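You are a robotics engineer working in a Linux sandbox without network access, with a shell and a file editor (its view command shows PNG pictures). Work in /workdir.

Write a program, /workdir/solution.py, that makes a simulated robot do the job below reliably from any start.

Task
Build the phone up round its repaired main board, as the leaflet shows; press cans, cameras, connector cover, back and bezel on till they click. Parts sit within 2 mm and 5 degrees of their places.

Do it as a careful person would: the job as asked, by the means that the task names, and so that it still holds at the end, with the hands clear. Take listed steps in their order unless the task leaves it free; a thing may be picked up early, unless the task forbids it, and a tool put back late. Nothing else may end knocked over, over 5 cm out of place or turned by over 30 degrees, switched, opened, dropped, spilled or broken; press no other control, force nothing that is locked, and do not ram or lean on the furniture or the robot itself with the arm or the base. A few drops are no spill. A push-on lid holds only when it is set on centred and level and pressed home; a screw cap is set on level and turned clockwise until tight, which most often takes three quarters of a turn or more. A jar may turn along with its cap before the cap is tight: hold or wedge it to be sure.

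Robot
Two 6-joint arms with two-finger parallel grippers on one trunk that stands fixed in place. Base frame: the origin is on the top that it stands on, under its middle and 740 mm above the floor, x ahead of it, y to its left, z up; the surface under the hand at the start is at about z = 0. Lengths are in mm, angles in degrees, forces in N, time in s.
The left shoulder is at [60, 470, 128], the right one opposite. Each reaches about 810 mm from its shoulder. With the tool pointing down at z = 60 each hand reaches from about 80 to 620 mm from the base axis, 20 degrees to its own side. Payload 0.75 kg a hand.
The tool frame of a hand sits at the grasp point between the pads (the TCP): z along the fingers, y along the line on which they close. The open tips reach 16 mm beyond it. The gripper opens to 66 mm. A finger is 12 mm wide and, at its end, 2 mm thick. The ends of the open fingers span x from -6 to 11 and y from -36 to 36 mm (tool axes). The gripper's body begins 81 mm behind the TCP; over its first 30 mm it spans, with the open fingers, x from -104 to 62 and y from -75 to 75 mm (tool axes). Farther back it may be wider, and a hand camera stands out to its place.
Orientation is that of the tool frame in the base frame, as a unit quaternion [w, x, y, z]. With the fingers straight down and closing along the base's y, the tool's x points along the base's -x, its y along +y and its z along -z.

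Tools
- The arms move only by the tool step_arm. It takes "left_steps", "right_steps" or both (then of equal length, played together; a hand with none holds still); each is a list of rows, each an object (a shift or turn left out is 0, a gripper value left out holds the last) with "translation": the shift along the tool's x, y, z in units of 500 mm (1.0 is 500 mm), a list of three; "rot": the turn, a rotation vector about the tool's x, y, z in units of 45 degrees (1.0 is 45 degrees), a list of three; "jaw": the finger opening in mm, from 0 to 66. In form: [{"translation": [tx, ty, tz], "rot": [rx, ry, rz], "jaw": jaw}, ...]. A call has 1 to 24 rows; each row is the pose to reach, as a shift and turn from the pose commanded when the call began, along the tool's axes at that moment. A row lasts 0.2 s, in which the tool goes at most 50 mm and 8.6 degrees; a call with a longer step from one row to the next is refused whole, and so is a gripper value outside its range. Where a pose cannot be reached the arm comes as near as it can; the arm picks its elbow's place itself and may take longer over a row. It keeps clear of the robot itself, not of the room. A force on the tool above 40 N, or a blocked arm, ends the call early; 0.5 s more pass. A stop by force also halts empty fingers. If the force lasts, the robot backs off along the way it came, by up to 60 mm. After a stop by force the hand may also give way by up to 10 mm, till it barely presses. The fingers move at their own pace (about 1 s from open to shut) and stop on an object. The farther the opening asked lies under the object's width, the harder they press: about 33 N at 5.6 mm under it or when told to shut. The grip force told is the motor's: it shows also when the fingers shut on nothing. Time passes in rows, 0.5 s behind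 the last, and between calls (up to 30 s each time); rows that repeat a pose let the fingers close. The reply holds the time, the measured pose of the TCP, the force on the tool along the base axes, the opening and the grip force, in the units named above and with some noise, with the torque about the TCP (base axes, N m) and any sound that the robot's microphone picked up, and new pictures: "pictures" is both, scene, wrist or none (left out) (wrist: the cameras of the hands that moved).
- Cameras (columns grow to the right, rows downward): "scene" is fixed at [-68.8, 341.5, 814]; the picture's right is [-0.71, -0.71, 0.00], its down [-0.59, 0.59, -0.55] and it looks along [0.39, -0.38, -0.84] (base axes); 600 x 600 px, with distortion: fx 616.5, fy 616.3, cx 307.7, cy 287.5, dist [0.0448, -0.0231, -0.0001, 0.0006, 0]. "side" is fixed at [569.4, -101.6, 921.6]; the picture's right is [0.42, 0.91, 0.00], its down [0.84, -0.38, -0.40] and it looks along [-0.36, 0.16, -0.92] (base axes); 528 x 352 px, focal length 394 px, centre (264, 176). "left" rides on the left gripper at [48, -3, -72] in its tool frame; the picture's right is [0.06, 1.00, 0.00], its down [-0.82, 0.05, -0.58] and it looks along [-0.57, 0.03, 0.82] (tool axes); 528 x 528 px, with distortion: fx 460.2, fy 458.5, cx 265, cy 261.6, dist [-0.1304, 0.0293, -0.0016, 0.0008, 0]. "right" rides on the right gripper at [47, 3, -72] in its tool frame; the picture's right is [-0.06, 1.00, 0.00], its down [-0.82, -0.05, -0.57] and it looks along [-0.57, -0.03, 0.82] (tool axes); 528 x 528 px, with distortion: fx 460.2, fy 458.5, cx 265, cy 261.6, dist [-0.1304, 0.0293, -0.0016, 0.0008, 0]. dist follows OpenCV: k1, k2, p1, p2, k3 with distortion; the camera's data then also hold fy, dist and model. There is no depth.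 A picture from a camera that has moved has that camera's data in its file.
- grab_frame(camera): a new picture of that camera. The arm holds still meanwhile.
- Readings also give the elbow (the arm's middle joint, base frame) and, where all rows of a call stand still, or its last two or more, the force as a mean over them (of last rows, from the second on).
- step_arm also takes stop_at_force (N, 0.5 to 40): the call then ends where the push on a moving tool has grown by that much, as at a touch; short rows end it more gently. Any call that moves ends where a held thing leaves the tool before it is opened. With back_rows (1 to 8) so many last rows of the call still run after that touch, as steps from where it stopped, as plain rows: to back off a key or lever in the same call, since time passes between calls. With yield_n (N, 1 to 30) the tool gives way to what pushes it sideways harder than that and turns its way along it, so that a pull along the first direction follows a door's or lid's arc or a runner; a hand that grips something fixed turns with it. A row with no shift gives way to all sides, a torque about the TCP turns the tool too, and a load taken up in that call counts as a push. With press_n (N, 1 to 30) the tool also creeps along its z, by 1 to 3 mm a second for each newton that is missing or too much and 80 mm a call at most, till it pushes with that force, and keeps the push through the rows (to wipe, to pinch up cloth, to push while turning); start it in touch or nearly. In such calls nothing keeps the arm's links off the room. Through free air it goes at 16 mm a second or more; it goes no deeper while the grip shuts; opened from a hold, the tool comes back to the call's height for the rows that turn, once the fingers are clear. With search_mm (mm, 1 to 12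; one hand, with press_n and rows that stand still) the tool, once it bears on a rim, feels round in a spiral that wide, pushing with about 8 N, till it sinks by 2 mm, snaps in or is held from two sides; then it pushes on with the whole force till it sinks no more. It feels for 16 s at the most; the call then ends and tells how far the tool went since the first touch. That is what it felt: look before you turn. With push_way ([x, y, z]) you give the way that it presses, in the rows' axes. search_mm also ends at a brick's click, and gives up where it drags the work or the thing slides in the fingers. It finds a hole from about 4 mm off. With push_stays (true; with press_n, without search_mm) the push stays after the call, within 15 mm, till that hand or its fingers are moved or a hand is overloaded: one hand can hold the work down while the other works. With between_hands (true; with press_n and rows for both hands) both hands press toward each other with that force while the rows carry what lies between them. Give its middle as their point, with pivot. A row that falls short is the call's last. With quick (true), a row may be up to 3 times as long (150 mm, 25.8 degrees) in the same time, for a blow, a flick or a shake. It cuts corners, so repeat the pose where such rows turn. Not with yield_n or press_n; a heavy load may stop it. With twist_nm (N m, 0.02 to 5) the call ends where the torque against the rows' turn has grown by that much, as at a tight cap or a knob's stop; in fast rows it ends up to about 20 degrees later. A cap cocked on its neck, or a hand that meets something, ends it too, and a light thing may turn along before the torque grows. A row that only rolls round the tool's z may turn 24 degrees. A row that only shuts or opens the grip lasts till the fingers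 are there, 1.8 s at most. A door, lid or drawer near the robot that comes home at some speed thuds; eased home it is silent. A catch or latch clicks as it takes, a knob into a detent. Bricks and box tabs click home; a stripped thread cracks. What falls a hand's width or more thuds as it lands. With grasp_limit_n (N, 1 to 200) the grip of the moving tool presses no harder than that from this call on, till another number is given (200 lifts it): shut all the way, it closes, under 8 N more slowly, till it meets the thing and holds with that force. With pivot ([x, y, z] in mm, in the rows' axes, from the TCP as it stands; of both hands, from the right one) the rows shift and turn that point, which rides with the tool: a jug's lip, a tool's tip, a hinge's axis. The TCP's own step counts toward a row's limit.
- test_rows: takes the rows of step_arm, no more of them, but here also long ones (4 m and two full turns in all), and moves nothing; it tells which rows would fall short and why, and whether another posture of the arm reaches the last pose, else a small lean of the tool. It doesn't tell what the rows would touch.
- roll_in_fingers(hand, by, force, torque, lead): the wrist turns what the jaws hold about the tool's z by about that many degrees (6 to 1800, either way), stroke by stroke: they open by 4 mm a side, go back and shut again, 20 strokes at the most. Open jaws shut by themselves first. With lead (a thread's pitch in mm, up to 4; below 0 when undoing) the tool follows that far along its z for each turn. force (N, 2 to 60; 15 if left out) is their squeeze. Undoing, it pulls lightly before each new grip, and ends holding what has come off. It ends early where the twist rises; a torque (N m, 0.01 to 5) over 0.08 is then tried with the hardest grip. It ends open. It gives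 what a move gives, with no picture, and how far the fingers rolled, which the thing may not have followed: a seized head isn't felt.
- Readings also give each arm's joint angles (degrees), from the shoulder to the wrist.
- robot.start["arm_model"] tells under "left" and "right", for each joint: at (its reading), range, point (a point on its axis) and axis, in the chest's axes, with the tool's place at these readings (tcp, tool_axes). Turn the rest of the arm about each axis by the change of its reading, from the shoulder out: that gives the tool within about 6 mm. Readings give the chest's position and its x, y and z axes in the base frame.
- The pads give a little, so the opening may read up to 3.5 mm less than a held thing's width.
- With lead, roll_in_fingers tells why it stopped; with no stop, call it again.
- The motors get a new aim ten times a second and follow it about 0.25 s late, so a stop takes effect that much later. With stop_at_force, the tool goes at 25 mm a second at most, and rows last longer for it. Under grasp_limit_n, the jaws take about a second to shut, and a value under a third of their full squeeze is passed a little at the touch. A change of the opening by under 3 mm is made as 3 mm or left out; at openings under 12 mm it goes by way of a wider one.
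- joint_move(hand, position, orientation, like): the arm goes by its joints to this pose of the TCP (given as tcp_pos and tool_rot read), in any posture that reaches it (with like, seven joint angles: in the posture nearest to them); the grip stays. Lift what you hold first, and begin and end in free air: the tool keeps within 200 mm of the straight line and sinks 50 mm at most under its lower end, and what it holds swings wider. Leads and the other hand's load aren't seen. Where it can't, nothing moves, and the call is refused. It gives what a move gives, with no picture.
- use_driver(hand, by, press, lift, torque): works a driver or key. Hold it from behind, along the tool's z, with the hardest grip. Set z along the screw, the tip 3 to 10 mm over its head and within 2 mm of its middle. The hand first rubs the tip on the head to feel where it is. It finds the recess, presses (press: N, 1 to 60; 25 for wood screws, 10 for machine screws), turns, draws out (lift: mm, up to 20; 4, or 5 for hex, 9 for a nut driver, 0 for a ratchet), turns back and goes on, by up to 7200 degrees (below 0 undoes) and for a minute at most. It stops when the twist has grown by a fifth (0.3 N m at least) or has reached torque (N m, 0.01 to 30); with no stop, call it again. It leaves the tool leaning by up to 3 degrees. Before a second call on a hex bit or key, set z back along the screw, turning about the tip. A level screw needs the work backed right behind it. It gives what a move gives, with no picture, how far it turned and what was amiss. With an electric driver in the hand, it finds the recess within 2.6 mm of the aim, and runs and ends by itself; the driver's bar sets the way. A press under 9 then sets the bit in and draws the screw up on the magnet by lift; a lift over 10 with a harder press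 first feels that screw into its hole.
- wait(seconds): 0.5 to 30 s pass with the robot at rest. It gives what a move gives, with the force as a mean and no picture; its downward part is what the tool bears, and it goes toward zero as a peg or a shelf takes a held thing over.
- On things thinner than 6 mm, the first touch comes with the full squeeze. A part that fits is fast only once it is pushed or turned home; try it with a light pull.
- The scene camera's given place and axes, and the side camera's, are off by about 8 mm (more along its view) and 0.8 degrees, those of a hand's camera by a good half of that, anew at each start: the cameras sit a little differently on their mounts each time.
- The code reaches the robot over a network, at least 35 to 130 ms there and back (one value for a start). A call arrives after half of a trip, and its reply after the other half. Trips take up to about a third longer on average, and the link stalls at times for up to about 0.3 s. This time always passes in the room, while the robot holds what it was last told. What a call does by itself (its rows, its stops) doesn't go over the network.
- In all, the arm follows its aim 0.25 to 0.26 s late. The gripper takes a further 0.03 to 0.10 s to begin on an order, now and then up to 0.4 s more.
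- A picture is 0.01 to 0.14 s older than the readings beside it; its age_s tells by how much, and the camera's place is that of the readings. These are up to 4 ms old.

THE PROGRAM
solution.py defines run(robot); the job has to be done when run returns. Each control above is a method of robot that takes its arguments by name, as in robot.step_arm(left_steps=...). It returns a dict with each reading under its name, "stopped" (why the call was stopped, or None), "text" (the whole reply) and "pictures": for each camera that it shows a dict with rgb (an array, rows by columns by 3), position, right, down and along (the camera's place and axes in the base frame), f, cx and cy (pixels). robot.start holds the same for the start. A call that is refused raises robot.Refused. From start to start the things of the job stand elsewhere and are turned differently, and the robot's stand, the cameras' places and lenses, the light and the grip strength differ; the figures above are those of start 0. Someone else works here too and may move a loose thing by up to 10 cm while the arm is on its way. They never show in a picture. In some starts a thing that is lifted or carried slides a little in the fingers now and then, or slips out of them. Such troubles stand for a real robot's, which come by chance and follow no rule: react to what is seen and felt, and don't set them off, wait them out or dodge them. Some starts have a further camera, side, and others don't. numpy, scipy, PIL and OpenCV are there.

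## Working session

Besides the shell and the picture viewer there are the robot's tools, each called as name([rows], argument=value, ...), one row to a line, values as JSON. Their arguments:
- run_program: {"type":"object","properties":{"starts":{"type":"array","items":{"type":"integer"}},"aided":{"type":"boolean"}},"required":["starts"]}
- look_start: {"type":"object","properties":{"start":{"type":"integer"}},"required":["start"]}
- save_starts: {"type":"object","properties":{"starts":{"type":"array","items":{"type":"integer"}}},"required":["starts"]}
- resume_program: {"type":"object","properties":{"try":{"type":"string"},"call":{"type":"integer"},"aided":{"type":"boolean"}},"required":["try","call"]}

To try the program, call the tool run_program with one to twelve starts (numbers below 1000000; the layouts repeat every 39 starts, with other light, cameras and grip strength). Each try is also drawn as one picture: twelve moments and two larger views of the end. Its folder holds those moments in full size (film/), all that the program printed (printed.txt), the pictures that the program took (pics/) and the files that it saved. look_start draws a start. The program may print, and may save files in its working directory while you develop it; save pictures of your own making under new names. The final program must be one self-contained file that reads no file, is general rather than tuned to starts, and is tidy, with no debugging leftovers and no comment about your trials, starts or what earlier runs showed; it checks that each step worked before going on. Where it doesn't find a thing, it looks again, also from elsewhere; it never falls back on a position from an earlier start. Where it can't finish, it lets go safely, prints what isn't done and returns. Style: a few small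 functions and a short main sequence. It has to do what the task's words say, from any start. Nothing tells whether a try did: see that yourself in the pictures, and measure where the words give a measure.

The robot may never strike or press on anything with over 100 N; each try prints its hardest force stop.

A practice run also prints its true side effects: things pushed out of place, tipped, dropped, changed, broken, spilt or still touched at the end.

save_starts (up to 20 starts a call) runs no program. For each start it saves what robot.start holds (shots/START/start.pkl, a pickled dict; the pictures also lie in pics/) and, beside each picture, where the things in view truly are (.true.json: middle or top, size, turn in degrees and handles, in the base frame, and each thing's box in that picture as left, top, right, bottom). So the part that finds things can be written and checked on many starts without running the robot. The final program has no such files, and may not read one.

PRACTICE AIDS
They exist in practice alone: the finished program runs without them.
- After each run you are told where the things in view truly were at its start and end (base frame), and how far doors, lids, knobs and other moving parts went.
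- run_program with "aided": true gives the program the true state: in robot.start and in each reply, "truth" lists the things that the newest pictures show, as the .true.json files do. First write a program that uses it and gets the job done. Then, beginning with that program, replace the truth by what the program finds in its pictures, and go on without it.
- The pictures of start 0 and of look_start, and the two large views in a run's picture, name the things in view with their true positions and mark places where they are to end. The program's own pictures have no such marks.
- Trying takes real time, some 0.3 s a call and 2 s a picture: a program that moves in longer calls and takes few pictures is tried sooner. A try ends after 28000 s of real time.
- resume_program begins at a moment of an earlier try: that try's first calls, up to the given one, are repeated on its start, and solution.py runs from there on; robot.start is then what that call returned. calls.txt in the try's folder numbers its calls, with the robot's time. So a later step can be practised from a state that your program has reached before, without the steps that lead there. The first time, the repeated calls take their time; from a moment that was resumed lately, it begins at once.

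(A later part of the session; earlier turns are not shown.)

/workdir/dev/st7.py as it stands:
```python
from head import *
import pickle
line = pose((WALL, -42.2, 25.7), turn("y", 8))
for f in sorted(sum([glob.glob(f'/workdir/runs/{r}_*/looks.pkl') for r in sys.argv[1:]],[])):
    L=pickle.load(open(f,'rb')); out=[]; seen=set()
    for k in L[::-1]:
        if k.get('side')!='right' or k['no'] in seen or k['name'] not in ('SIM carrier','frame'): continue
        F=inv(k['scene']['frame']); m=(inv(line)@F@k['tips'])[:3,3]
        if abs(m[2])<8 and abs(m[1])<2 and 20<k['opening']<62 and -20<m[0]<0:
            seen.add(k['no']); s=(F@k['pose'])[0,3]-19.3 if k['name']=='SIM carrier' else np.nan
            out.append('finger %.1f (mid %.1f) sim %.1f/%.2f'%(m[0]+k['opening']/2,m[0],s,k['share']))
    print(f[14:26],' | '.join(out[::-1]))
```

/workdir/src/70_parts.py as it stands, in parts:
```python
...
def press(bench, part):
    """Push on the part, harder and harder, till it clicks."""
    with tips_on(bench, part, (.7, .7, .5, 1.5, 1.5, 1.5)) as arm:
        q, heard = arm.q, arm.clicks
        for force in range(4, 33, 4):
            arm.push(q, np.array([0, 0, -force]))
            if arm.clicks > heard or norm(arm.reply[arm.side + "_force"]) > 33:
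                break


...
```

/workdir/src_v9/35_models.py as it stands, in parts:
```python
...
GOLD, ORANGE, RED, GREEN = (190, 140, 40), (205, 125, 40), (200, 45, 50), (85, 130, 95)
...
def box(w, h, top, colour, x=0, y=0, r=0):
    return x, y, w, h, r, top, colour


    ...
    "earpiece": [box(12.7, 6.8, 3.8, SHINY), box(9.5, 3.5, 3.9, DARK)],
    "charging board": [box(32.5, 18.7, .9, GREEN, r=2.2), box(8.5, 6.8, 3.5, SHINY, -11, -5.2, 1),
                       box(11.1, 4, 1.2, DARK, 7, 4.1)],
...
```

```bash
cd /workdir/dev; python3 st7.py 059 | cut -c1-200 | tail -16; awk '/== push_in/{p=1} p{print} /== choose_grip t=.* back/{if(p)exit}' ../runs/059_start109/full.txt | grep -v " jig " | cut -c1-140 | head -50
```

```text
059_start107 finger 13.8 (mid -13.2) sim 12.8/0.81 | finger 6.2 (mid -13.3) sim nan/0.66 | finger 0.5 (mid -13.0) sim nan/0.66
059_start109 finger 12.4 (mid -13.1) sim 13.0/0.72 | finger 6.9 (mid -13.0) sim nan/0.67 | finger 2.4 (mid -11.6) sim nan/0.67 | finger 1.1 (mid -15.4) sim nan/0.64
059_start111 finger 12.9 (mid -12.8) sim 11.4/0.72 | finger 6.9 (mid -12.7) sim nan/0.63 | finger 0.7 (mid -12.9) sim nan/0.63
059_start112 finger 13.3 (mid -13.7) sim 13.2/0.82 | finger 6.1 (mid -13.8) sim nan/0.65 | finger 0.1 (mid -13.8) sim nan/0.66
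059_start113 finger 13.5 (mid -12.2) sim 11.4/0.71 | finger 6.3 (mid -12.1) sim nan/0.66 | finger 0.2 (mid -12.2) sim nan/0.67
059_start114 finger 12.6 (mid -13.0) sim 12.1/0.79 | finger 6.7 (mid -13.0) sim nan/0.64 | finger -0.1 (mid -13.7) sim nan/0.67
059_start115 finger 14.5 (mid -12.7) sim 14.0/0.80 | finger 5.2 (mid -12.9) sim nan/0.65 | finger 0.4 (mid -13.3) sim nan/0.64
059_start116 finger 13.2 (mid -14.5) sim 12.7/0.85 | finger 6.0 (mid -14.6) sim nan/0.63 | finger -0.1 (mid -14.6) sim nan/0.66
059_start117 finger 13.0 (mid -12.6) sim 12.6/0.76 | finger 5.6 (mid -12.8) sim nan/0.66 | finger 1.2 (mid -12.6) sim nan/0.65
059_start118 finger 13.8 (mid -13.2) sim 12.5/0.79 | finger 5.9 (mid -13.2) sim nan/0.63 | finger -0.0 (mid -13.1) sim nan/0.63
059_start119 finger 14.0 (mid -13.1) sim 12.9/0.79 | finger 6.6 (mid -13.3) sim nan/0.68 | finger 0.1 (mid -13.0) sim nan/0.70
059_start120 finger 13.4 (mid -12.7) sim 13.0/0.68 | finger 5.7 (mid -13.1) sim nan/0.69 | finger -0.1 (mid -12.9) sim nan/0.67
== push_in t=1268 SIM carrier right
  v165 frame            n 718 share 0.63 [ 0.24 -0.38 -0.    0.02 -0.01  0.01] sd [0.33 0.33 0.16 0.28] 0.3s g0
  v165 frame            n 718 share 0.63 [ 0.25 -0.42 -0.02  0.01 -0.    0.02] sd [0.69 0.68 0.16 0.57] 0.3s g0
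  v165 SIM carrier      n 134 share 0.83 [ 0.46  0.51  0.64 -0.22 -0.25  0.08] sd [0.8  0.33 0.6  0.85] 0.1s g0
  v166 frame            n 676 share 0.64 [ 0.02 -0.05 -0.02  0.02 -0.   -0.  ] sd [0.12 0.17 0.15 0.12] 0.2s g2
  v166 frame            n 694 share 0.64 [ 0.03 -0.1  -0.02  0.02 -0.   -0.02] sd [0.61 0.62 0.15 0.51] 0.3s g1
  settle 6s [-1.04 -0.36 -5.89 -0.45  0.32  0.08] -> [-0.05  0.04  0.25 -0.56  0.45 -0.01]
  v167 frame            n 641 share 0.63 [ 0.    0.06  0.01  0.01  0.02 -0.01] sd [0.1  0.15 0.13 0.09] 0.1s g0
  v167 frame            n 642 share 0.63 [ 0.02  0.11 -0.    0.02  0.01 -0.02] sd [0.61 0.62 0.13 0.51] 0.3s g1
  settle 9s [ 0.16  0.11 -3.56 -0.54  0.41 -0.02] -> [-0.08 -0.09 -0.25 -0.55  0.19 -0.04]
  v168 frame            n 612 share 0.63 [-0.01  0.03 -0.02  0.01 -0.   -0.  ] sd [0.09 0.14 0.12 0.08] 0.1s g2
  v168 frame            n 612 share 0.63 [-0.01  0.04 -0.02  0.01 -0.   -0.  ] sd [0.61 0.62 0.12 0.51] 0.3s g2
  settle 0s [ 0.05  0.12 -0.21 -0.56  0.21 -0.04] -> [ 0.05  0.12 -0.21 -0.56  0.21 -0.04]
  v169 frame            n 570 share 0.65 [-0.05  0.02 -0.02  0.01  0.   -0.05] sd [0.22 0.24 0.12 0.21] 0.1s g2
  v169 frame            n 574 share 0.65 [-0.05  0.03 -0.02  0.01  0.   -0.07] sd [0.64 0.65 0.12 0.54] 0.3s g0
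  v169 SIM carrier      n  66 share 0.69 [ 0.    0.13  0.07  0.   -0.12 -0.05] sd [1.9  0.37 0.43 0.73] 0.3s g2
  v169 SIM carrier      n  66 share 0.72 [ 0.01  0.34  0.02 -0.   -0.16 -0.05] sd [1.99 0.71 0.43 0.89] 0.3s g1
  v170 frame            n 539 share 0.66 [-0.03  0.09 -0.12  0.04  0.03 -0.  ] sd [0.61 0.34 0.42 0.71] 0.3s g2
  v170 frame            n 544 share 0.67 [-0.05  0.13 -0.15  0.07  0.06 -0.01] sd [0.86 0.69 0.42 0.87] 0.4s g1
  v171 frame            n 483 share 0.67 [-0.02  0.04 -0.01  0.11  0.07 -0.01] sd [0.63 0.37 0.45 0.71] 0.2s g2
  v171 frame            n 483 share 0.67 [-0.02  0.05 -0.02  0.12  0.07 -0.01] sd [0.87 0.7  0.45 0.87] 0.4s g2
BAD pushed [ 0.3  0.  -0.  -0.   0.   0. ]
== push_in t=1312 SIM carrier right
  v172 frame            n 749 share 0.61 [ 0.06  0.05 -0.1  -0.09 -0.12  0.01] sd [0.64 0.37 0.45 0.72] 0.3s g0
  v172 frame            n 749 share 0.61 [ 0.06  0.07 -0.11 -0.07 -0.12 -0.  ] sd [0.88 0.71 0.45 0.87] 0.3s g1
  v173 frame            n 738 share 0.60 [-0.06 -0.01  0.    0.05  0.01 -0.01] sd [0.24 0.23 0.24 0.14] 0.2s g0
  v173 frame            n 738 share 0.61 [-0.12 -0.05  0.03  0.03  0.04 -0.02] sd [0.65 0.64 0.24 0.52] 0.3s g0
  settle 5s [-1.19 -1.07 -7.36 -0.31  0.19 -0.07] -> [ 0.17 -0.19 -0.26 -0.33 -0.15  0.  ]
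  v174 frame            n 701 share 0.60 [-0.05 -0.05 -0.01  0.    0.03  0.02] sd [0.18 0.19 0.19 0.1 ] 0.1s g1
  v174 frame            n 701 share 0.61 [-0.09 -0.13  0.01 -0.01  0.02  0.06] sd [0.63 0.63 0.19 0.51] 0.3s g0
  settle 4s [ 0.08  0.01 -4.33 -0.18 -0.13  0.06] -> [-0.37 -0.13 -0.23 -0.52  0.19  0.17]
  v175 frame            n 678 share 0.60 [-0.    0.01  0.01  0.02  0.03  0.  ] sd [0.15 0.17 0.17 0.09] 0.1s g0
  v175 frame            n 678 share 0.61 [0.01 0.   0.02 0.01 0.03 0.02] sd [0.62 0.62 0.17 0.51] 0.3s g1
  settle 0s [-0.16  0.05  0.12 -0.48  0.16  0.2 ] -> [-0.16  0.05  0.12 -0.48  0.16  0.2 ]
  v176 frame            n 577 share 0.65 [ 0.07 -0.01 -0.05  0.05 -0.01 -0.01] sd [0.61 0.34 0.43 0.7 ] 0.3s g2
  v176 frame            n 577 share 0.64 [ 0.09 -0.02 -0.04  0.04 -0.04 -0.02] sd [0.86 0.69 0.43 0.86] 0.4s g2
  ok pushed [ 0.3  0.   0.   0.   0.  -0. ]
== choose_grip t=1338 back right
```

```bash
cd /workdir && python3 - <<'E'
p='src/70_parts.py'; s=open(p).read()
s=s.replace('if arm.clicks > heard or norm(arm.reply[arm.side + "_force"]) > 33:','if arm.clicks > heard or arm.reply[arm.side + "_force"][2] > 33:')
open(p,'w').write(s)
p='src/35_models.py'; s=open(p).read()
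s=s.replace('box(32.5, 18.7, .9, GREEN, r=2.2)','box(32.4, 18.6, .9, GREEN, r=2.2)')
open(p,'w').write(s)
E
./mk.sh e26
```

```text
built
```

run_program(starts=[121,122,123,124,125,126,127,128,129,130,131,132])

```text
start 121: the program ran to its end; ended at 1476 s after 934 calls; force stops 0; side effects: none; picture: runs/060_start121/film.png
truly, at the start (base frame, mm): repaired main board middle [163.0, 141.0, 16.0], turned -78.0 degrees; phone earpiece middle [298.0, 85.0, 15.0], turned -78.0 degrees; coin motor middle [180.0, 63.0, 15.0], turned -78.0 degrees; loudspeaker box middle [333.0, 183.0, 16.0], turned -78.0 degrees; small charging board middle [348.0, 114.0, 15.0], turned -78.0 degrees; flat phone battery middle [164.0, -175.0, 15.0], turned -87.0 degrees; charging coil plate middle [244.0, -171.0, 13.0], turned -87.0 degrees; sim card carrier middle [328.0, -155.0, 15.0], turned -87.0 degrees; large shield can middle [225.0, 164.0, 14.0], turned -78.0 degrees; small shield can middle [234.0, 120.0, 14.0], turned -78.0 degrees; connector cover middle [244.0, 73.0, 14.0], turned -78.0 degrees; large camera middle [278.0, 176.0, 15.0], turned -78.0 degrees; small camera middle [288.0, 132.0, 15.0], turned -78.0 degrees; teal phone back middle [219.0, -267.0, 14.0], turned -87.0 degrees; camera bezel middle [337.0, -227.0, 14.0], turned -87.0 degrees; open phone frame middle [308.0, -50.0, 27.0], turned -90.0 degrees
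truly, at the end (base frame, mm): repaired main board middle [348.0, -51.0, 28.0], turned -90.0 degrees; coin motor middle [265.0, -34.0, 27.0], turned -90.0 degrees; loudspeaker box middle [247.0, -33.0, 28.0], turned -90.0 degrees; small charging board middle [246.0, -63.0, 27.0], turned -91.0 degrees; flat phone battery middle [301.0, -50.0, 27.0], turned -90.0 degrees; charging coil plate middle [301.0, -51.0, 30.0], turned -90.0 degrees; sim card carrier middle [265.0, -69.0, 27.0], turned -90.0 degrees; large shield can middle [353.0, -52.0, 27.0], turned -90.0 degrees; teal phone back middle [308.0, -50.0, 32.0], turned -90.0 degrees; camera bezel middle [349.0, -32.0, 34.0], turned -90.0 degrees; black spacer middle [293.0, -527.0, 10.0], turned -90.0 degrees; thumb nut middle [341.0, -527.0, 12.0], turned -90.0 degrees; wide parts board middle [246.0, -221.0, 7.0], turned -87.0 degrees; small heat pad middle [225.0, -553.0, 10.0], turned -90.0 degrees; black spacer middle [293.0, -572.0, 10.0], turned -90.0 degrees; thumb nut middle [341.0, -572.0, 12.0], turned -90.0 degrees
The phone is built up.

start 122: the program ran to its end; ended at 1470 s after 973 calls; force stops 0; side effects: none; picture: runs/060_start122/film.png
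truly, at the start (base frame, mm): repaired main board middle [215.0, 150.0, 16.0], turned -91.0 degrees; phone earpiece middle [334.0, 66.0, 15.0], turned -91.0 degrees; coin motor middle [214.0, 70.0, 15.0], turned -91.0 degrees; loudspeaker box middle [390.0, 153.0, 16.0], turned -91.0 degrees; small charging board middle [390.0, 83.0, 15.0], turned -91.0 degrees; flat phone battery middle [167.0, -189.0, 15.0], turned -81.0 degrees; charging coil plate middle [246.0, -177.0, 13.0], turned -81.0 degrees; sim card carrier middle [328.0, -151.0, 15.0], turned -81.0 degrees; large shield can middle [280.0, 159.0, 14.0], turned -91.0 degrees; small shield can middle [280.0, 114.0, 14.0], turned -91.0 degrees; connector cover middle [279.0, 66.0, 14.0], turned -91.0 degrees; large camera middle [335.0, 159.0, 15.0], turned -91.0 degrees; small camera middle [335.0, 114.0, 15.0], turned -91.0 degrees; teal phone back middle [232.0, -275.0, 14.0], turned -81.0 degrees; camera bezel middle [345.0, -222.0, 14.0], turned -81.0 degrees; open phone frame middle [308.0, -50.0, 27.0], turned -90.0 degrees
truly, at the end (base frame, mm): repaired main board middle [349.0, -51.0, 28.0], turned -90.0 degrees; coin motor middle [265.0, -34.0, 27.0], turned -85.0 degrees; loudspeaker box middle [246.0, -33.0, 28.0], turned -90.0 degrees; small charging board middle [246.0, -63.0, 27.0], turned -91.0 degrees; flat phone battery middle [301.0, -50.0, 27.0], turned -91.0 degrees; charging coil plate middle [301.0, -51.0, 30.0], turned -90.0 degrees; sim card carrier middle [265.0, -70.0, 27.0], turned -90.0 degrees; large shield can middle [354.0, -52.0, 27.0], turned -90.0 degrees; small shield can middle [345.0, -71.0, 27.0], turned -91.0 degrees; teal phone back middle [308.0, -50.0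, 32.0], turned -90.0 degrees; camera bezel middle [349.0, -31.0, 34.0], turned -90.0 degrees; black spacer middle [293.0, -527.0, 10.0], turned -90.0 degrees; wide parts board middle [254.0, -226.0, 7.0], turned -81.0 degrees; thumb nut middle [341.0, -527.0, 12.0], turned -90.0 degrees; small heat pad middle [225.0, -553.0, 10.0], turned -90.0 degrees; black spacer middle [293.0, -572.0, 10.0], turned -90.0 degrees
The phone is built up.

start 123: the program ran to its end; ended at 1659 s after 1086 calls; force stops 1, the hardest at 40 N; side effects: none; picture: runs/060_start123/film.png
truly, at the start (base frame, mm): repaired main board middle [180.0, 167.0, 16.0], turned -82.0 degrees; phone earpiece middle [310.0, 101.0, 15.0], turned -82.0 degrees; coin motor middle [190.0, 88.0, 15.0], turned -82.0 degrees; loudspeaker box middle [352.0, 195.0, 16.0], turned -82.0 degrees; small charging board middle [362.0, 126.0, 15.0], turned -82.0 degrees; flat phone battery middle [158.0, -258.0, 15.0], turned -72.0 degrees; charging coil plate middle [234.0, -234.0, 13.0], turned -72.0 degrees; sim card carrier middle [312.0, -197.0, 15.0], turned -72.0 degrees; large shield can middle [243.0, 185.0, 14.0], turned -82.0 degrees; small shield can middle [249.0, 141.0, 14.0], turned -82.0 degrees; connector cover middle [255.0, 93.0, 14.0], turned -82.0 degrees; large camera middle [297.0, 193.0, 15.0], turned -82.0 degrees; small camera middle [303.0, 148.0, 15.0], turned -82.0 degrees; teal phone back middle [235.0, -334.0, 14.0], turned -72.0 degrees; camera bezel middle [338.0, -264.0, 14.0], turned -72.0 degrees; open phone frame middle [308.0, -50.0, 27.0], turned -90.0 degrees
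truly, at the end (base frame, mm): repaired main board middle [348.0, -51.0, 28.0], turned -90.0 degrees; coin motor middle [266.0, -33.0, 27.0], turned -90.0 degrees; loudspeaker box middle [247.0, -33.0, 28.0], turned -90.0 degrees; small charging board middle [246.0, -62.0, 27.0], turned -90.0 degrees; flat phone battery middle [301.0, -50.0, 27.0], turned -90.0 degrees; charging coil plate middle [301.0, -51.0, 30.0], turned -90.0 degrees; sim card carrier middle [266.0, -70.0, 27.0], turned -90.0 degrees; large shield can middle [353.0, -52.0, 27.0], turned -90.0 degrees; small shield can middle [344.0, -71.0, 27.0], turned -89.0 degrees; large camera middle [358.0, -32.0, 28.0], turned -90.0 degrees; teal phone back middle [308.0, -50.0, 32.0], turned -90.0 degrees; camera bezel middle [350.0, -31.0, 34.0], turned -90.0 degrees; wide parts board middle [250.0, -282.0, 7.0], turned -72.0 degrees; black spacer middle [293.0, -527.0, 10.0], turned -90.0 degrees; thumb nut middle [341.0, -527.0, 12.0], turned -90.0 degrees; small heat pad middle [225.0, -553.0, 10.0], turned -90.0 degrees
BAD pressed small can right [28, 78, 1] [-0.31 -0.15  0.5  -0.07  0.06 -0.44]
small can: stopped in row 3 (right hand): the force on the tool passed its limit at 40 N (the readings are from after the stop)
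confirm small can True [346. -73.  27.] -> [346.5 -74.1  27.3] tilt 0 t=440
The phone is built up.

start 124: the program ran to its end; ended at 1487 s after 912 calls; force stops 0; side effects: none; picture: runs/060_start124/film.png
truly, at the start (base frame, mm): repaired main board middle [219.0, 160.0, 16.0], turned -95.0 degrees; phone earpiece middle [331.0, 68.0, 15.0], turned -95.0 degrees; coin motor middle [212.0, 80.0, 15.0], turned -95.0 degrees; loudspeaker box middle [393.0, 151.0, 16.0], turned -95.0 degrees; small charging board middle [388.0, 81.0, 15.0], turned -95.0 degrees; flat phone battery middle [216.0, -193.0, 15.0], turned -102.0 degrees; charging coil plate middle [295.0, -209.0, 13.0], turned -102.0 degrees; sim card carrier middle [380.0, -215.0, 15.0], turned -102.0 degrees; large shield can middle [284.0, 165.0, 14.0], turned -95.0 degrees; small shield can middle [281.0, 120.0, 14.0], turned -95.0 degrees; connector cover middle [277.0, 72.0, 14.0], turned -95.0 degrees; large camera middle [339.0, 160.0, 15.0], turned -95.0 degrees; small camera middle [335.0, 115.0, 15.0], turned -95.0 degrees; teal phone back middle [246.0, -296.0, 14.0], turned -102.0 degrees; camera bezel middle [370.0, -287.0, 14.0], turned -102.0 degrees; open phone frame middle [358.0, -50.0, 27.0], turned -90.0 degrees
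truly, at the end (base frame, mm): repaired main board middle [399.0, -50.0, 28.0], turned -90.0 degrees; coin motor middle [315.0, -33.0, 27.0], turned -90.0 degrees; loudspeaker box middle [297.0, -33.0, 28.0], turned -90.0 degrees; small charging board middle [297.0, -62.0, 27.0], turned -90.0 degrees; flat phone battery middle [351.0, -50.0, 27.0], turned -90.0 degrees; charging coil plate middle [351.0, -50.0, 30.0], turned -90.0 degrees; sim card carrier middle [316.0, -69.0, 27.0], turned -90.0 degrees; large shield can middle [404.0, -51.0, 27.0], turned -90.0 degrees; small shield can middle [395.0, -70.0, 27.0], turned -90.0 degrees; connector cover middle [385.0, -51.0, 27.0], turned -90.0 degrees; large camera middle [407.0, -31.0, 28.0], turned -90.0 degrees; small camera middle [390.0, -31.0, 28.0], turned -90.0 degrees; teal phone back middle [358.0, -50.0, 32.0], turned -90.0 degrees; camera bezel middle [400.0, -31.0, 34.0], turned -91.0 degrees; wide parts board middle [284.0, -258.0, 7.0], turned -102.0 degrees; small heat pad middle [275.0, -553.0, 10.0], turned -90.0 degrees
The phone is built up.

start 125: the program ran to its end; ended at 1522 s after 953 calls; force stops 1, the hardest at 40 N; side effects: none; picture: runs/060_start125/film.png
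truly, at the start (base frame, mm): repaired main board middle [187.0, 149.0, 16.0], turned -68.0 degrees; phone earpiece middle [330.0, 116.0, 15.0], turned -68.0 degrees; coin motor middle [217.0, 75.0, 15.0], turned -68.0 degrees; loudspeaker box middle [348.0, 218.0, 16.0], turned -68.0 degrees; small charging board middle [374.0, 153.0, 15.0], turned -68.0 degrees; flat phone battery middle [194.0, -181.0, 15.0], turned -118.0 degrees; charging coil plate middle [264.0, -219.0, 13.0], turned -118.0 degrees; sim card carrier middle [345.0, -248.0, 15.0], turned -118.0 degrees; large shield can middle [244.0, 182.0, 14.0], turned -68.0 degrees; small shield can middle [261.0, 140.0, 14.0], turned -68.0 degrees; connector cover middle [278.0, 96.0, 14.0], turned -68.0 degrees; large camera middle [295.0, 203.0, 15.0], turned -68.0 degrees; small camera middle [312.0, 161.0, 15.0], turned -68.0 degrees; teal phone back middle [193.0, -288.0, 14.0], turned -118.0 degrees; camera bezel middle [315.0, -314.0, 14.0], turned -118.0 degrees; open phone frame middle [308.0, -50.0, 27.0], turned -90.0 degrees
truly, at the end (base frame, mm): repaired main board middle [349.0, -50.0, 28.0], turned -90.0 degrees; coin motor middle [266.0, -34.0, 27.0], turned -90.0 degrees; loudspeaker box middle [247.0, -33.0, 28.0], turned -90.0 degrees; small charging board middle [246.0, -62.0, 27.0], turned -90.0 degrees; flat phone battery middle [301.0, -51.0, 27.0], turned -90.0 degrees; charging coil plate middle [301.0, -51.0, 30.0], turned -90.0 degrees; sim card carrier middle [265.0, -71.0, 27.0], turned -90.0 degrees; large shield can middle [354.0, -51.0, 27.0], turned -90.0 degrees; teal phone back middle [308.0, -50.0, 32.0], turned -90.0 degrees; camera bezel middle [350.0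, -32.0, 34.0], turned -91.0 degrees; wide parts board middle [241.0, -263.0, 7.0], turned -118.0 degrees; black spacer middle [293.0, -527.0, 10.0], turned -90.0 degrees; thumb nut middle [341.0, -527.0, 12.0], turned -90.0 degrees; small heat pad middle [225.0, -553.0, 10.0], turned -90.0 degrees; black spacer middle [293.0, -572.0, 10.0], turned -90.0 degrees; thumb nut middle [341.0, -572.0, 12.0], turned -90.0 degrees
back: stopped in row 3 (right hand): the force on the tool passed its limit at 40 N (the readings are from after the stop)
The phone is built up.

start 126: the program ran to its end; ended at 1485 s after 936 calls; force stops 0; side effects: none; picture: runs/060_start126/film.png
truly, at the start (base frame, mm): repaired main board middle [178.0, 158.0, 16.0], turned -86.0 degrees; phone earpiece middle [304.0, 84.0, 15.0], turned -86.0 degrees; coin motor middle [184.0, 79.0, 15.0], turned -86.0 degrees; loudspeaker box middle [353.0, 175.0, 16.0], turned -86.0 degrees; small charging board middle [357.0, 106.0, 15.0], turned -86.0 degrees; flat phone battery middle [156.0, -174.0, 15.0], turned -91.0 degrees; charging coil plate middle [236.0, -175.0, 13.0], turned -91.0 degrees; sim card carrier middle [321.0, -164.0, 15.0], turned -91.0 degrees; large shield can middle [243.0, 173.0, 14.0], turned -86.0 degrees; small shield can middle [246.0, 128.0, 14.0], turned -86.0 degrees; connector cover middle [249.0, 80.0, 14.0], turned -86.0 degrees; large camera middle [297.0, 177.0, 15.0], turned -86.0 degrees; small camera middle [300.0, 132.0, 15.0], turned -86.0 degrees; teal phone back middle [205.0, -269.0, 14.0], turned -91.0 degrees; camera bezel middle [325.0, -236.0, 14.0], turned -91.0 degrees; open phone frame middle [308.0, -50.0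, 27.0], turned -90.0 degrees
truly, at the end (base frame, mm): repaired main board middle [349.0, -51.0, 28.0], turned -90.0 degrees; coin motor middle [266.0, -33.0, 27.0], turned -90.0 degrees; loudspeaker box middle [246.0, -32.0, 28.0], turned -90.0 degrees; small charging board middle [247.0, -62.0, 27.0], turned -90.0 degrees; flat phone battery middle [302.0, -50.0, 27.0], turned -90.0 degrees; charging coil plate middle [301.0, -50.0, 30.0], turned -90.0 degrees; sim card carrier middle [265.0, -69.0, 27.0], turned -90.0 degrees; large shield can middle [354.0, -52.0, 27.0], turned -90.0 degrees; small shield can middle [344.0, -71.0, 27.0], turned -90.0 degrees; large camera middle [358.0, -32.0, 28.0], turned -91.0 degrees; teal phone back middle [308.0, -50.0, 32.0], turned -90.0 degrees; camera bezel middle [350.0, -31.0, 34.0], turned -90.0 degrees; black spacer middle [293.0, -527.0, 10.0], turned -90.0 degrees; wide parts board middle [236.0, -225.0, 7.0], turned -91.0 degrees; thumb nut middle [341.0, -527.0, 12.0], turned -90.0 degrees; small heat pad middle [225.0, -553.0, 10.0], turned -90.0 degrees
The phone is built up.

start 127: the program ran to its end; ended at 1431 s after 897 calls; force stops 0; side effects: none; picture: runs/060_start127/film.png
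truly, at the start (base frame, mm): repaired main board middle [238.0, 176.0, 16.0], turned -78.0 degrees; phone earpiece middle [373.0, 120.0, 15.0], turned -78.0 degrees; coin motor middle [255.0, 98.0, 15.0], turned -78.0 degrees; loudspeaker box middle [408.0, 217.0, 16.0], turned -78.0 degrees; small charging board middle [423.0, 149.0, 15.0], turned -78.0 degrees; flat phone battery middle [246.0, -150.0, 15.0], turned -82.0 degrees; charging coil plate middle [325.0, -139.0, 13.0], turned -82.0 degrees; sim card carrier middle [408.0, -116.0, 15.0], turned -82.0 degrees; large shield can middle [300.0, 199.0, 14.0], turned -78.0 degrees; small shield can middle [309.0, 155.0, 14.0], turned -78.0 degrees; connector cover middle [319.0, 108.0, 14.0], turned -78.0 degrees; large camera middle [353.0, 211.0, 15.0], turned -78.0 degrees; small camera middle [363.0, 167.0, 15.0], turned -78.0 degrees; teal phone back middle [308.0, -238.0, 14.0], turned -82.0 degrees; camera bezel middle [422.0, -187.0, 14.0], turned -82.0 degrees; open phone frame middle [358.0, 0.0, 27.0], turned -90.0 degrees
truly, at the end (base frame, mm): repaired main board middle [398.0, 1.0, 28.0], turned -90.0 degrees; loudspeaker box middle [297.0, 18.0, 28.0], turned -90.0 degrees; small charging board middle [296.0, -12.0, 27.0], turned -89.0 degrees; flat phone battery middle [351.0, 0.0, 27.0], turned -90.0 degrees; charging coil plate middle [351.0, 0.0, 30.0], turned -90.0 degrees; sim card carrier middle [315.0, -19.0, 27.0], turned -90.0 degrees; large shield can middle [403.0, 0.0, 27.0], turned -90.0 degrees; small shield can middle [394.0, -19.0, 27.0], turned -90.0 degrees; connector cover middle [385.0, 0.0, 27.0], turned -90.0 degrees; large camera middle [407.0, 20.0, 28.0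], turned -90.0 degrees; teal phone back middle [358.0, 0.0, 32.0], turned -90.0 degrees; camera bezel middle [399.0, 19.0, 34.0], turned -90.0 degrees; small heat pad middle [275.0, -503.0, 10.0], turned -90.0 degrees; black spacer middle [343.0, -477.0, 10.0], turned -90.0 degrees; thumb nut middle [391.0, -477.0, 12.0], turned -90.0 degrees; black spacer middle [343.0, -522.0, 10.0], turned -90.0 degrees
The phone is built up.

start 128: the program ran to its end; ended at 1442 s after 968 calls; force stops 0; side effects: none; picture: runs/060_start128/film.png
truly, at the start (base frame, mm): repaired main board middle [149.0, 185.0, 16.0], turned -101.0 degrees; phone earpiece middle [252.0, 81.0, 15.0], turned -101.0 degrees; coin motor middle [134.0, 106.0, 15.0], turned -101.0 degrees; loudspeaker box middle [322.0, 157.0, 16.0], turned -101.0 degrees; small charging board middle [309.0, 88.0, 15.0], turned -101.0 degrees; flat phone battery middle [216.0, -198.0, 15.0], turned -78.0 degrees; charging coil plate middle [294.0, -181.0, 13.0], turned -78.0 degrees; sim card carrier middle [374.0, -151.0, 15.0], turned -78.0 degrees; large shield can middle [215.0, 182.0, 14.0], turned -101.0 degrees; small shield can middle [207.0, 138.0, 14.0], turned -101.0 degrees; connector cover middle [198.0, 91.0, 14.0], turned -101.0 degrees; large camera middle [269.0, 172.0, 15.0], turned -101.0 degrees; small camera middle [261.0, 128.0, 15.0], turned -101.0 degrees; teal phone back middle [285.0, -280.0, 14.0], turned -78.0 degrees; camera bezel middle [395.0, -221.0, 14.0], turned -78.0 degrees; open phone frame middle [308.0, -50.0, 27.0], turned -90.0 degrees
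truly, at the end (base frame, mm): repaired main board middle [349.0, -51.0, 28.0], turned -90.0 degrees; coin motor middle [265.0, -33.0, 27.0], turned -89.0 degrees; loudspeaker box middle [247.0, -33.0, 28.0], turned -90.0 degrees; small charging board middle [247.0, -63.0, 27.0], turned -90.0 degrees; flat phone battery middle [301.0, -51.0, 27.0], turned -90.0 degrees; charging coil plate middle [301.0, -51.0, 30.0], turned -90.0 degrees; large shield can middle [354.0, -52.0, 27.0], turned -90.0 degrees; teal phone back middle [308.0, -50.0, 32.0], turned -90.0 degrees; camera bezel middle [350.0, -32.0, 34.0], turned -90.0 degrees; black spacer middle [293.0, -527.0, 10.0], turned -90.0 degrees; thumb nut middle [341.0, -527.0, 12.0], turned -90.0 degrees; wide parts board middle [305.0, -230.0, 7.0], turned -78.0 degrees; small heat pad middle [225.0, -553.0, 10.0], turned -90.0 degrees; black spacer middle [293.0, -572.0, 10.0], turned -90.0 degrees; thumb nut middle [341.0, -572.0, 12.0], turned -90.0 degrees; clamp parts board middle [323.0, -595.0, 7.0], turned -90.0 degrees
BAD placed loudspeaker on frame [-0.66 -0.61  1.36 -8.62 -0.29 -0.52]
The phone is built up.

start 129: the program ran to its end; ended at 2087 s after 1378 calls; force stops 0; side effects: none; picture: runs/060_start129/film.png
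truly, at the start (base frame, mm): repaired main board middle [213.0, 243.0, 16.0], turned -105.0 degrees; phone earpiece middle [308.0, 133.0, 15.0], turned -105.0 degrees; coin motor middle [192.0, 166.0, 15.0], turned -105.0 degrees; loudspeaker box middle [383.0, 204.0, 16.0], turned -105.0 degrees; small charging board middle [366.0, 136.0, 15.0], turned -105.0 degrees; flat phone battery middle [181.0, -140.0, 15.0], turned -81.0 degrees; charging coil plate middle [260.0, -127.0, 13.0], turned -81.0 degrees; sim card carrier middle [342.0, -101.0, 15.0], turned -81.0 degrees; large shield can middle [278.0, 236.0, 14.0], turned -105.0 degrees; small shield can middle [267.0, 193.0, 14.0], turned -105.0 degrees; connector cover middle [255.0, 146.0, 14.0], turned -105.0 degrees; large camera middle [331.0, 223.0, 15.0], turned -105.0 degrees; small camera middle [320.0, 179.0, 15.0], turned -105.0 degrees; teal phone back middle [245.0, -226.0, 14.0], turned -81.0 degrees; camera bezel middle [358.0, -172.0, 14.0], turned -81.0 degrees; open phone frame middle [358.0, 0.0, 27.0], turned -90.0 degrees
truly, at the end (base frame, mm): repaired main board middle [398.0, 1.0, 28.0], turned -90.0 degrees; phone earpiece middle [424.0, 0.0, 27.0], turned -90.0 degrees; coin motor middle [315.0, 18.0, 27.0], turned -90.0 degrees; loudspeaker box middle [296.0, 18.0, 28.0], turned -90.0 degrees; small charging board middle [297.0, -11.0, 27.0], turned -90.0 degrees; flat phone battery middle [351.0, 0.0, 27.0], turned -90.0 degrees; charging coil plate middle [351.0, 1.0, 30.0], turned -90.0 degrees; sim card carrier middle [315.0, -20.0, 27.0], turned -90.0 degrees; large shield can middle [403.0, 0.0, 27.0], turned -90.0 degrees; small shield can middle [394.0, -19.0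, 27.0], turned -90.0 degrees; connector cover middle [385.0, 0.0, 27.0], turned -90.0 degrees; large camera middle [407.0, 20.0, 28.0], turned -91.0 degrees; small camera middle [390.0, 20.0, 28.0], turned -90.0 degrees; teal phone back middle [248.0, -186.0, 11.0], turned -81.0 degrees; camera bezel middle [352.0, -161.0, 11.0], turned -81.0 degrees; small heat pad middle [275.0, -503.0, 10.0], turned -90.0 degrees
re it should be
confirm back True [ 253. -195.   10.] -> [ 251.9 -194.8   10.5] tilt 10 t=1496
grip back right [ -0.   -28.88   0.49] yaw -90 lean 0 frame
back: stopped in row 4 (right hand): the held thing left the tool
confirm back True [ 252. -194.   10.] -> [ 251.5 -194.3   10.6] tilt 11 t=1550
grip back right [0.   0.   0.83] yaw -90 lean 4 frame
regrip back 0.0 [ 1.54 -0.49  0.93]
back: stopped in row 4 (right hand): the held thing left the tool
confirm back True [ 251. -192.   10.] -> [ 251.5 -192.4   10.1] tilt 10 t=1616
back: the back cannot be gripped where it lies
confirm back True [ 251. -192.   10.] -> [ 251.4 -192.5   10.1] tilt 10 t=1639
back: the back cannot be gripped where it lies
confirm back True [ 251. -193.   10.] -> [ 251.4 -192.4   10.2] tilt 10 t=1662
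back: the back cannot be gripped where it lies
confirm back True [ 251. -192.   10.] -> [ 251.4 -192.4   10.2] tilt 10 t=1684
back: the back cannot be gripped where it lies
confirm back True [ 251. -192.   10.] -> [ 251.3 -192.4   10.4] tilt 10 t=1707
grip back right [ -0.   -54.15   0.47] yaw -90 lean 0 frame
regrip back 0.0 [ 1.55 -1.03  0.65]
back: stopped in row 1 (right hand): the held thing left the tool
confirm back True [ 252. -191.   10.] -> [ 251.4 -190.1   10.1] tilt 10 t=1768
grip back right [ 0.   28.88  1.49] yaw -90 lean 12 frame
back: stopped in row 1 (right hand): the held thing left the tool
confirm back True [ 252. -190.   10.] -> [ 251.8 -189.2    9.8] tilt 9 t=1817
grip back right [ 0.   28.88  1.25] yaw -90 lean 12 frame
back: stopped in row 4 (right hand): the held thing left the tool
confirm back True [ 251. -190.   10.] -> [ 250.7 -190.2   10. ] tilt 9 t=1870
grip back right [0.   0.   0.63] yaw -90 lean 4 frame
regrip back 50.5 [4.11 0.36 0.72]
back: stopped in row 5 (right hand): the held thing left the tool
confirm back True [ 251. -187.   10.] -> [ 250.7 -186.7    9.4] tilt 8 t=1945
grip back right [ 0.   54.15  1.38] yaw -90 lean 16 frame
back: stopped in row 8 (right hand): the held thing left the tool
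confirm back True [ 254. -188.   10.] -> [ 253.7 -187.6    9.8] tilt 9 t=2003
grip back right [ -0.   -28.88   0.17] yaw -90 lean 0 frame
back: stopped in row 4 (right hand): the held thing left the tool
confirm back True [ 253. -187.   10.] -> [ 253.3 -187.4    9.8] tilt 9 t=2058
grip back right [ -0.   -54.15   0.21] yaw -90 lean 0 frame
back: stopped in row 3 (right hand): the held thing left the tool
Not done, as the back would not go in: back, bezel

start 130: the program ran to its end; ended at 1406 s after 918 calls; force stops 0; side effects: none; picture: runs/060_start130/film.png
truly, at the start (base frame, mm): repaired main board middle [188.0, 224.0, 16.0], turned -101.0 degrees; phone earpiece middle [290.0, 120.0, 15.0], turned -101.0 degrees; coin motor middle [173.0, 145.0, 15.0], turned -101.0 degrees; loudspeaker box middle [361.0, 196.0, 16.0], turned -101.0 degrees; small charging board middle [348.0, 127.0, 15.0], turned -101.0 degrees; flat phone battery middle [142.0, -173.0, 15.0], turned -86.0 degrees; charging coil plate middle [222.0, -168.0, 13.0], turned -86.0 degrees; sim card carrier middle [306.0, -150.0, 15.0], turned -86.0 degrees; large shield can middle [254.0, 221.0, 14.0], turned -101.0 degrees; small shield can middle [245.0, 177.0, 14.0], turned -101.0 degrees; connector cover middle [236.0, 130.0, 14.0], turned -101.0 degrees; large camera middle [308.0, 211.0, 15.0], turned -101.0 degrees; small camera middle [299.0, 167.0, 15.0], turned -101.0 degrees; teal phone back middle [198.0, -264.0, 14.0], turned -86.0 degrees; camera bezel middle [316.0, -221.0, 14.0], turned -86.0 degrees; open phone frame middle [308.0, -50.0, 27.0], turned -90.0 degrees
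truly, at the end (base frame, mm): repaired main board middle [348.0, -51.0, 28.0], turned -90.0 degrees; coin motor middle [265.0, -33.0, 27.0], turned -90.0 degrees; loudspeaker box middle [246.0, -33.0, 28.0], turned -88.0 degrees; small charging board middle [246.0, -62.0, 27.0], turned -90.0 degrees; flat phone battery middle [301.0, -50.0, 27.0], turned -90.0 degrees; charging coil plate middle [301.0, -50.0, 30.0], turned -90.0 degrees; sim card carrier middle [266.0, -70.0, 27.0], turned -90.0 degrees; large shield can middle [353.0, -52.0, 27.0], turned -90.0 degrees; teal phone back middle [308.0, -50.0, 32.0], turned -90.0 degrees; camera bezel middle [349.0, -31.0, 34.0], turned -90.0 degrees; black spacer middle [293.0, -527.0, 10.0], turned -90.0 degrees; thumb nut middle [341.0, -527.0, 12.0], turned -90.0 degrees; wide parts board middle [225.0, -218.0, 7.0], turned -86.0 degrees; small heat pad middle [225.0, -553.0, 10.0], turned -90.0 degrees; black spacer middle [293.0, -572.0, 10.0], turned -90.0 degrees; thumb nut middle [341.0, -572.0, 12.0], turned -90.0 degrees
The phone is built up.

start 131: the program ran to its end; ended at 1546 s after 937 calls; force stops 0; side effects: none; picture: runs/060_start131/film.png
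truly, at the start (base frame, mm): repaired main board middle [287.0, 202.0, 16.0], turned -91.0 degrees; phone earpiece middle [405.0, 116.0, 15.0], turned -91.0 degrees; coin motor middle [285.0, 122.0, 15.0], turned -91.0 degrees; loudspeaker box middle [462.0, 202.0, 16.0], turned -91.0 degrees; small charging board middle [460.0, 132.0, 15.0], turned -91.0 degrees; flat phone battery middle [230.0, -252.0, 15.0], turned -63.0 degrees; charging coil plate middle [302.0, -216.0, 13.0], turned -63.0 degrees; sim card carrier middle [372.0, -167.0, 15.0], turned -63.0 degrees; large shield can middle [352.0, 210.0, 14.0], turned -91.0 degrees; small shield can middle [351.0, 165.0, 14.0], turned -91.0 degrees; connector cover middle [350.0, 117.0, 14.0], turned -91.0 degrees; large camera middle [407.0, 209.0, 15.0], turned -91.0 degrees; small camera middle [406.0, 164.0, 15.0], turned -91.0 degrees; teal phone back middle [317.0, -314.0, 14.0], turned -63.0 degrees; camera bezel middle [409.0, -230.0, 14.0], turned -63.0 degrees; open phone frame middle [358.0, -50.0, 27.0], turned -90.0 degrees
truly, at the end (base frame, mm): repaired main board middle [398.0, -51.0, 28.0], turned -90.0 degrees; coin motor middle [315.0, -34.0, 27.0], turned -90.0 degrees; loudspeaker box middle [297.0, -33.0, 28.0], turned -90.0 degrees; small charging board middle [296.0, -63.0, 27.0], turned -89.0 degrees; flat phone battery middle [351.0, -50.0, 27.0], turned -90.0 degrees; charging coil plate middle [351.0, -51.0, 30.0], turned -90.0 degrees; sim card carrier middle [315.0, -70.0, 27.0], turned -90.0 degrees; large shield can middle [403.0, -52.0, 27.0], turned -91.0 degrees; small shield can middle [394.0, -71.0, 27.0], turned -89.0 degrees; connector cover middle [385.0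, -52.0, 27.0], turned -91.0 degrees; large camera middle [407.0, -32.0, 28.0], turned -90.0 degrees; small camera middle [390.0, -32.0, 28.0], turned -89.0 degrees; teal phone back middle [358.0, -50.0, 32.0], turned -90.0 degrees; camera bezel middle [399.0, -32.0, 34.0], turned -91.0 degrees; wide parts board middle [324.0, -261.0, 7.0], turned -63.0 degrees; black spacer middle [343.0, -527.0, 10.0], turned -90.0 degrees
BAD placed small can on main board [ 0.24 -0.46  0.22 -0.25  0.12  3.95]
The phone is built up.

start 132: the program ran to its end; ended at 1423 s after 931 calls; force stops 0; side effects: none; picture: runs/060_start132/film.png
truly, at the start (base frame, mm): repaired main board middle [196.0, 154.0, 16.0], turned -70.0 degrees; phone earpiece middle [337.0, 118.0, 15.0], turned -70.0 degrees; coin motor middle [224.0, 79.0, 15.0], turned -70.0 degrees; loudspeaker box middle [358.0, 220.0, 16.0], turned -70.0 degrees; small charging board middle [383.0, 154.0, 15.0], turned -70.0 degrees; flat phone battery middle [230.0, -158.0, 15.0], turned -96.0 degrees; charging coil plate middle [309.0, -167.0, 13.0], turned -96.0 degrees; sim card carrier middle [395.0, -165.0, 15.0], turned -96.0 degrees; large shield can middle [254.0, 186.0, 14.0], turned -70.0 degrees; small shield can middle [269.0, 144.0, 14.0], turned -70.0 degrees; connector cover middle [286.0, 99.0, 14.0], turned -70.0 degrees; large camera middle [305.0, 205.0, 15.0], turned -70.0 degrees; small camera middle [321.0, 163.0, 15.0], turned -70.0 degrees; teal phone back middle [269.0, -258.0, 14.0], turned -96.0 degrees; camera bezel middle [392.0, -237.0, 14.0], turned -96.0 degrees; open phone frame middle [308.0, -50.0, 27.0], turned -90.0 degrees
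truly, at the end (base frame, mm): repaired main board middle [348.0, -51.0, 28.0], turned -90.0 degrees; coin motor middle [266.0, -33.0, 27.0], turned -91.0 degrees; loudspeaker box middle [246.0, -33.0, 28.0], turned -90.0 degrees; small charging board middle [246.0, -62.0, 27.0], turned -90.0 degrees; flat phone battery middle [301.0, -50.0, 27.0], turned -90.0 degrees; charging coil plate middle [301.0, -50.0, 30.0], turned -90.0 degrees; large shield can middle [353.0, -52.0, 27.0], turned -90.0 degrees; connector cover middle [335.0, -52.0, 27.0], turned -88.0 degrees; teal phone back middle [308.0, -50.0, 32.0], turned -90.0 degrees; camera bezel middle [349.0, -32.0, 34.0], turned -90.0 degrees; black spacer middle [293.0, -527.0, 10.0], turned -90.0 degrees; thumb nut middle [341.0, -527.0, 12.0], turned -90.0 degrees; wide parts board middle [304.0, -217.0, 7.0], turned -96.0 degrees; small heat pad middle [225.0, -553.0, 10.0], turned -90.0 degrees; black spacer middle [293.0, -572.0, 10.0], turned -90.0 degrees; thumb nut middle [341.0, -572.0, 12.0], turned -90.0 degrees
The phone is built up.
```

```bash
cd /workdir/runs; awk '/== choose_grip t=.* back/{p=1} p{print} /^confirm back/{if(p)exit}' 060_start129/full.txt | grep -v " jig \| frame " | cut -c1-150 | head -44; grep -n "^back\|^confirm\|^grip\|^regrip" 060_start129/full.txt | head -8 | cut -c1-150
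```

```text
== choose_grip t=1260 back right
== pick t=1260 back right
  v171 right mat        n 120 share 0.94 [ 0.08  0.17  0.08  0.03 -0.04 -0.04] sd [0.49 0.51 0.56 0.11] 0.1s g0
  v171 back             n 236 share 0.86 [ 0.18  0.46 -0.06 -0.06  0.04  0.01] sd [1.66 1.68 0.24 2.92] 0.5s g0
  v172 right mat        n 117 share 0.94 [-0.22 -0.08 -0.3  -0.07  0.02  0.01] sd [0.2  0.29 0.23 0.08] 0.0s g0
  v172 back             n 202 share 0.87 [-0.13  0.    0.01 -0.01  0.03 -0.01] sd [0.42 0.47 0.17 1.01] 0.1s g0
  settle 4s [-0.31 -0.34 -4.82 -0.11  0.23  0.06] -> [ 0.45 -0.01 -0.32 -0.11  0.08  0.05]
  settle 8s [ 0.44 -0.   -8.82 -0.11  0.08  0.05] -> [ 0.15  0.2  -0.07 -0.48  0.5  -0.09]
  v173 right mat        n 111 share 0.95 [-0.11  0.16  0.11  0.05  0.02 -0.02] sd [0.18 0.27 0.2  0.07] 0.0s g0
  v173 back             n 163 share 0.95 [ 0.04  0.04 -0.04  0.03  0.03 -0.01] sd [0.32 0.38 0.13 0.71] 0.1s g0
  settle 12s [ 0.67  0.39  0.06 -0.42  0.43 -0.11] -> [ 0.64 -0.06  0.16 -0.45  0.57 -0.1 ]
== pinch t=1295 back right
  v174 right mat        n 105 share 0.95 [ 0.    0.01 -0.05 -0.01  0.   -0.02] sd [0.16 0.26 0.17 0.07] 0.0s g0
  v174 back             n 159 share 0.95 [ 0.02  0.13  0.06  0.06  0.2  -0.06] sd [0.17 0.36 0.12 0.49] 0.1s g0
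  ok held back 59.7 [-0.03 -0.89 -5.83] tilt 4
  v175 right mat        n  95 share 0.98 [-0.12 -0.08 -0.11 -0.03  0.01  0.03] sd [0.17 0.26 0.2  0.07] 0.0s g0
  v175 back             n 158 share 0.96 [ 0.03 -0.04  0.01  0.02  0.14  0.  ] sd [0.11 0.2  0.12 0.31] 0.1s g0
== place t=1301 back right
  !! t=1303.4 stopped in row 6 (right hand): the held thing left the tool; the commanded pose is now the []
back: stopped in row 6 (right hand): the held thing left the tool
== recover t=1303 back right
  v180 right mat        n 598 share 0.55 [-0.21  0.1   0.03  0.01  0.04  0.01] sd [0.44 0.45 0.44 0.11] 0.1s g0
  v181 left mat         n  79 share 0.60 [-0.11  0.27  0.18 -0.    0.02 -0.03] sd [0.4  0.44 0.44 0.1 ] 0.0s g0
  v181 right mat        n 437 share 0.60 [ 0.1  -0.05 -0.07 -0.01 -0.01 -0.01] sd [0.21 0.21 0.21 0.07] 0.1s g0
  v181 back             n 267 share 0.88 [ 0.97  0.08  0.4   0.24 -2.15  2.1 ] sd [3.5 3.5 2.5 5. ] 0.6s g0
  v181 back             n 265 share 0.88 [ 0.02 -0.    0.04 -0.02 -0.01  0.01] sd [0.88 0.88 0.62 1.25] 0.1s g0
  v181 back             n 254 share 0.87 [-3.61  2.78  0.65  0.12 -0.12 -3.87] sd [3.5 3.5 2.5 5. ] 0.6s g0
  v181 back             n 265 share 0.88 [-0.03 -0.01  0.02 -0.01 -0.05 -0.03] sd [0.88 0.88 0.62 1.25] 0.1s g0
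  v181 back             n 292 share 0.43 [ 0.88 -1.04 -0.14 -1.   -0.07  2.29] sd [1.71 1.71 0.71 5.  ] 0.5s g2
  v181 back             n 286 share 0.45 [ 0.02  0.04  0.    0.06  0.04 -0.12] sd [0.43 0.43 0.18 1.25] 0.1s g0
  v181 back             n 300 share 0.39 [ 0.95 -0.55 -0.19  0.38 -0.36  1.59] sd [1.79 1.79 0.79 5.  ] 0.5s g0
  v181 back             n 294 share 0.40 [-0.04 -0.02 -0.    0.02  0.01  0.09] sd [0.45 0.45 0.2  1.25] 0.1s g0
  v181 back             n 294 share 0.36 [-0.67 -2.08 -0.25 -2.26 -0.52  2.57] sd [1.73 1.73 0.73 5.  ] 0.4s g1
  v181 back             n 261 share 0.41 [ 0.   -0.05 -0.01 -0.06 -0.01  0.01] sd [0.43 0.43 0.18 1.25] 0.1s g2
  v181 back             n 328 share 0.33 [ 0.4  -0.47 -0.08 -1.34  0.39 -1.03] sd [1.5 1.5 0.5 5. ] 0.3s g0
  v181 back             n 326 share 0.38 [ 0.05  0.03  0.   -0.01  0.01 -0.43] sd [0.38 0.38 0.13 1.25] 0.1s g0
  v181 back             n 344 share 0.25 [ 0.63 -0.95 -0.   -0.4   0.31  2.68] sd [1.5 1.5 0.5 5. ] 0.4s g0
  v181 back             n 338 share 0.25 [ 0.03 -0.04  0.   -0.02  0.02  0.06] sd [0.38 0.38 0.13 1.25] 0.1s g0
  v181 back             n 320 share 0.14 [-0.22 -0.05  0.01 -0.09  0.2  -0.17] sd [1.5 1.5 0.5 5. ] 0.4s g0
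  v181 back             n 320 share 0.13 [-0.05 -0.    0.   -0.    0.01 -0.08] sd [0.38 0.38 0.13 1.25] 0.1s g0
== confirm t=1324 back right
  v182 right mat        n 550 share 0.57 [ 0.07  0.2   0.03  0.04 -0.02 -0.03] sd [0.24 0.25 0.23 0.08] 0.1s g0
  v182 back             n 295 share 0.86 [ 0.23  0.17  0.39 -0.25  0.03  0.18] sd [3.5  3.5  2.51 5.  ] 0.6s g0
  v183 right mat        n 493 share 0.55 [ 0.31 -0.11 -0.13 -0.04 -0.06 -0.01] sd [0.28 0.28 0.21 0.09] 0.1s g0
962:back: stopped in row 6 (right hand): the held thing left the tool
999:confirm back True [ 252. -205.   12.] -> [ 252.2 -205.5   12.8] tilt 14 t=1334
1001:grip back right [0.   0.   0.51] yaw -90 lean 4 frame
1016:regrip back 47.2 [ 6.37 -1.    1.31]
1029:back: stopped in row 5 (right hand): the held thing left the tool
1066:confirm back True [ 252. -199.   11.] -> [ 252.3 -199.    11.4] tilt 12 t=1427
1068:grip back right [ -0.   -28.88   0.47] yaw -90 lean 0 frame
1083:regrip back 46.9 [5.78 0.36 0.86]
```

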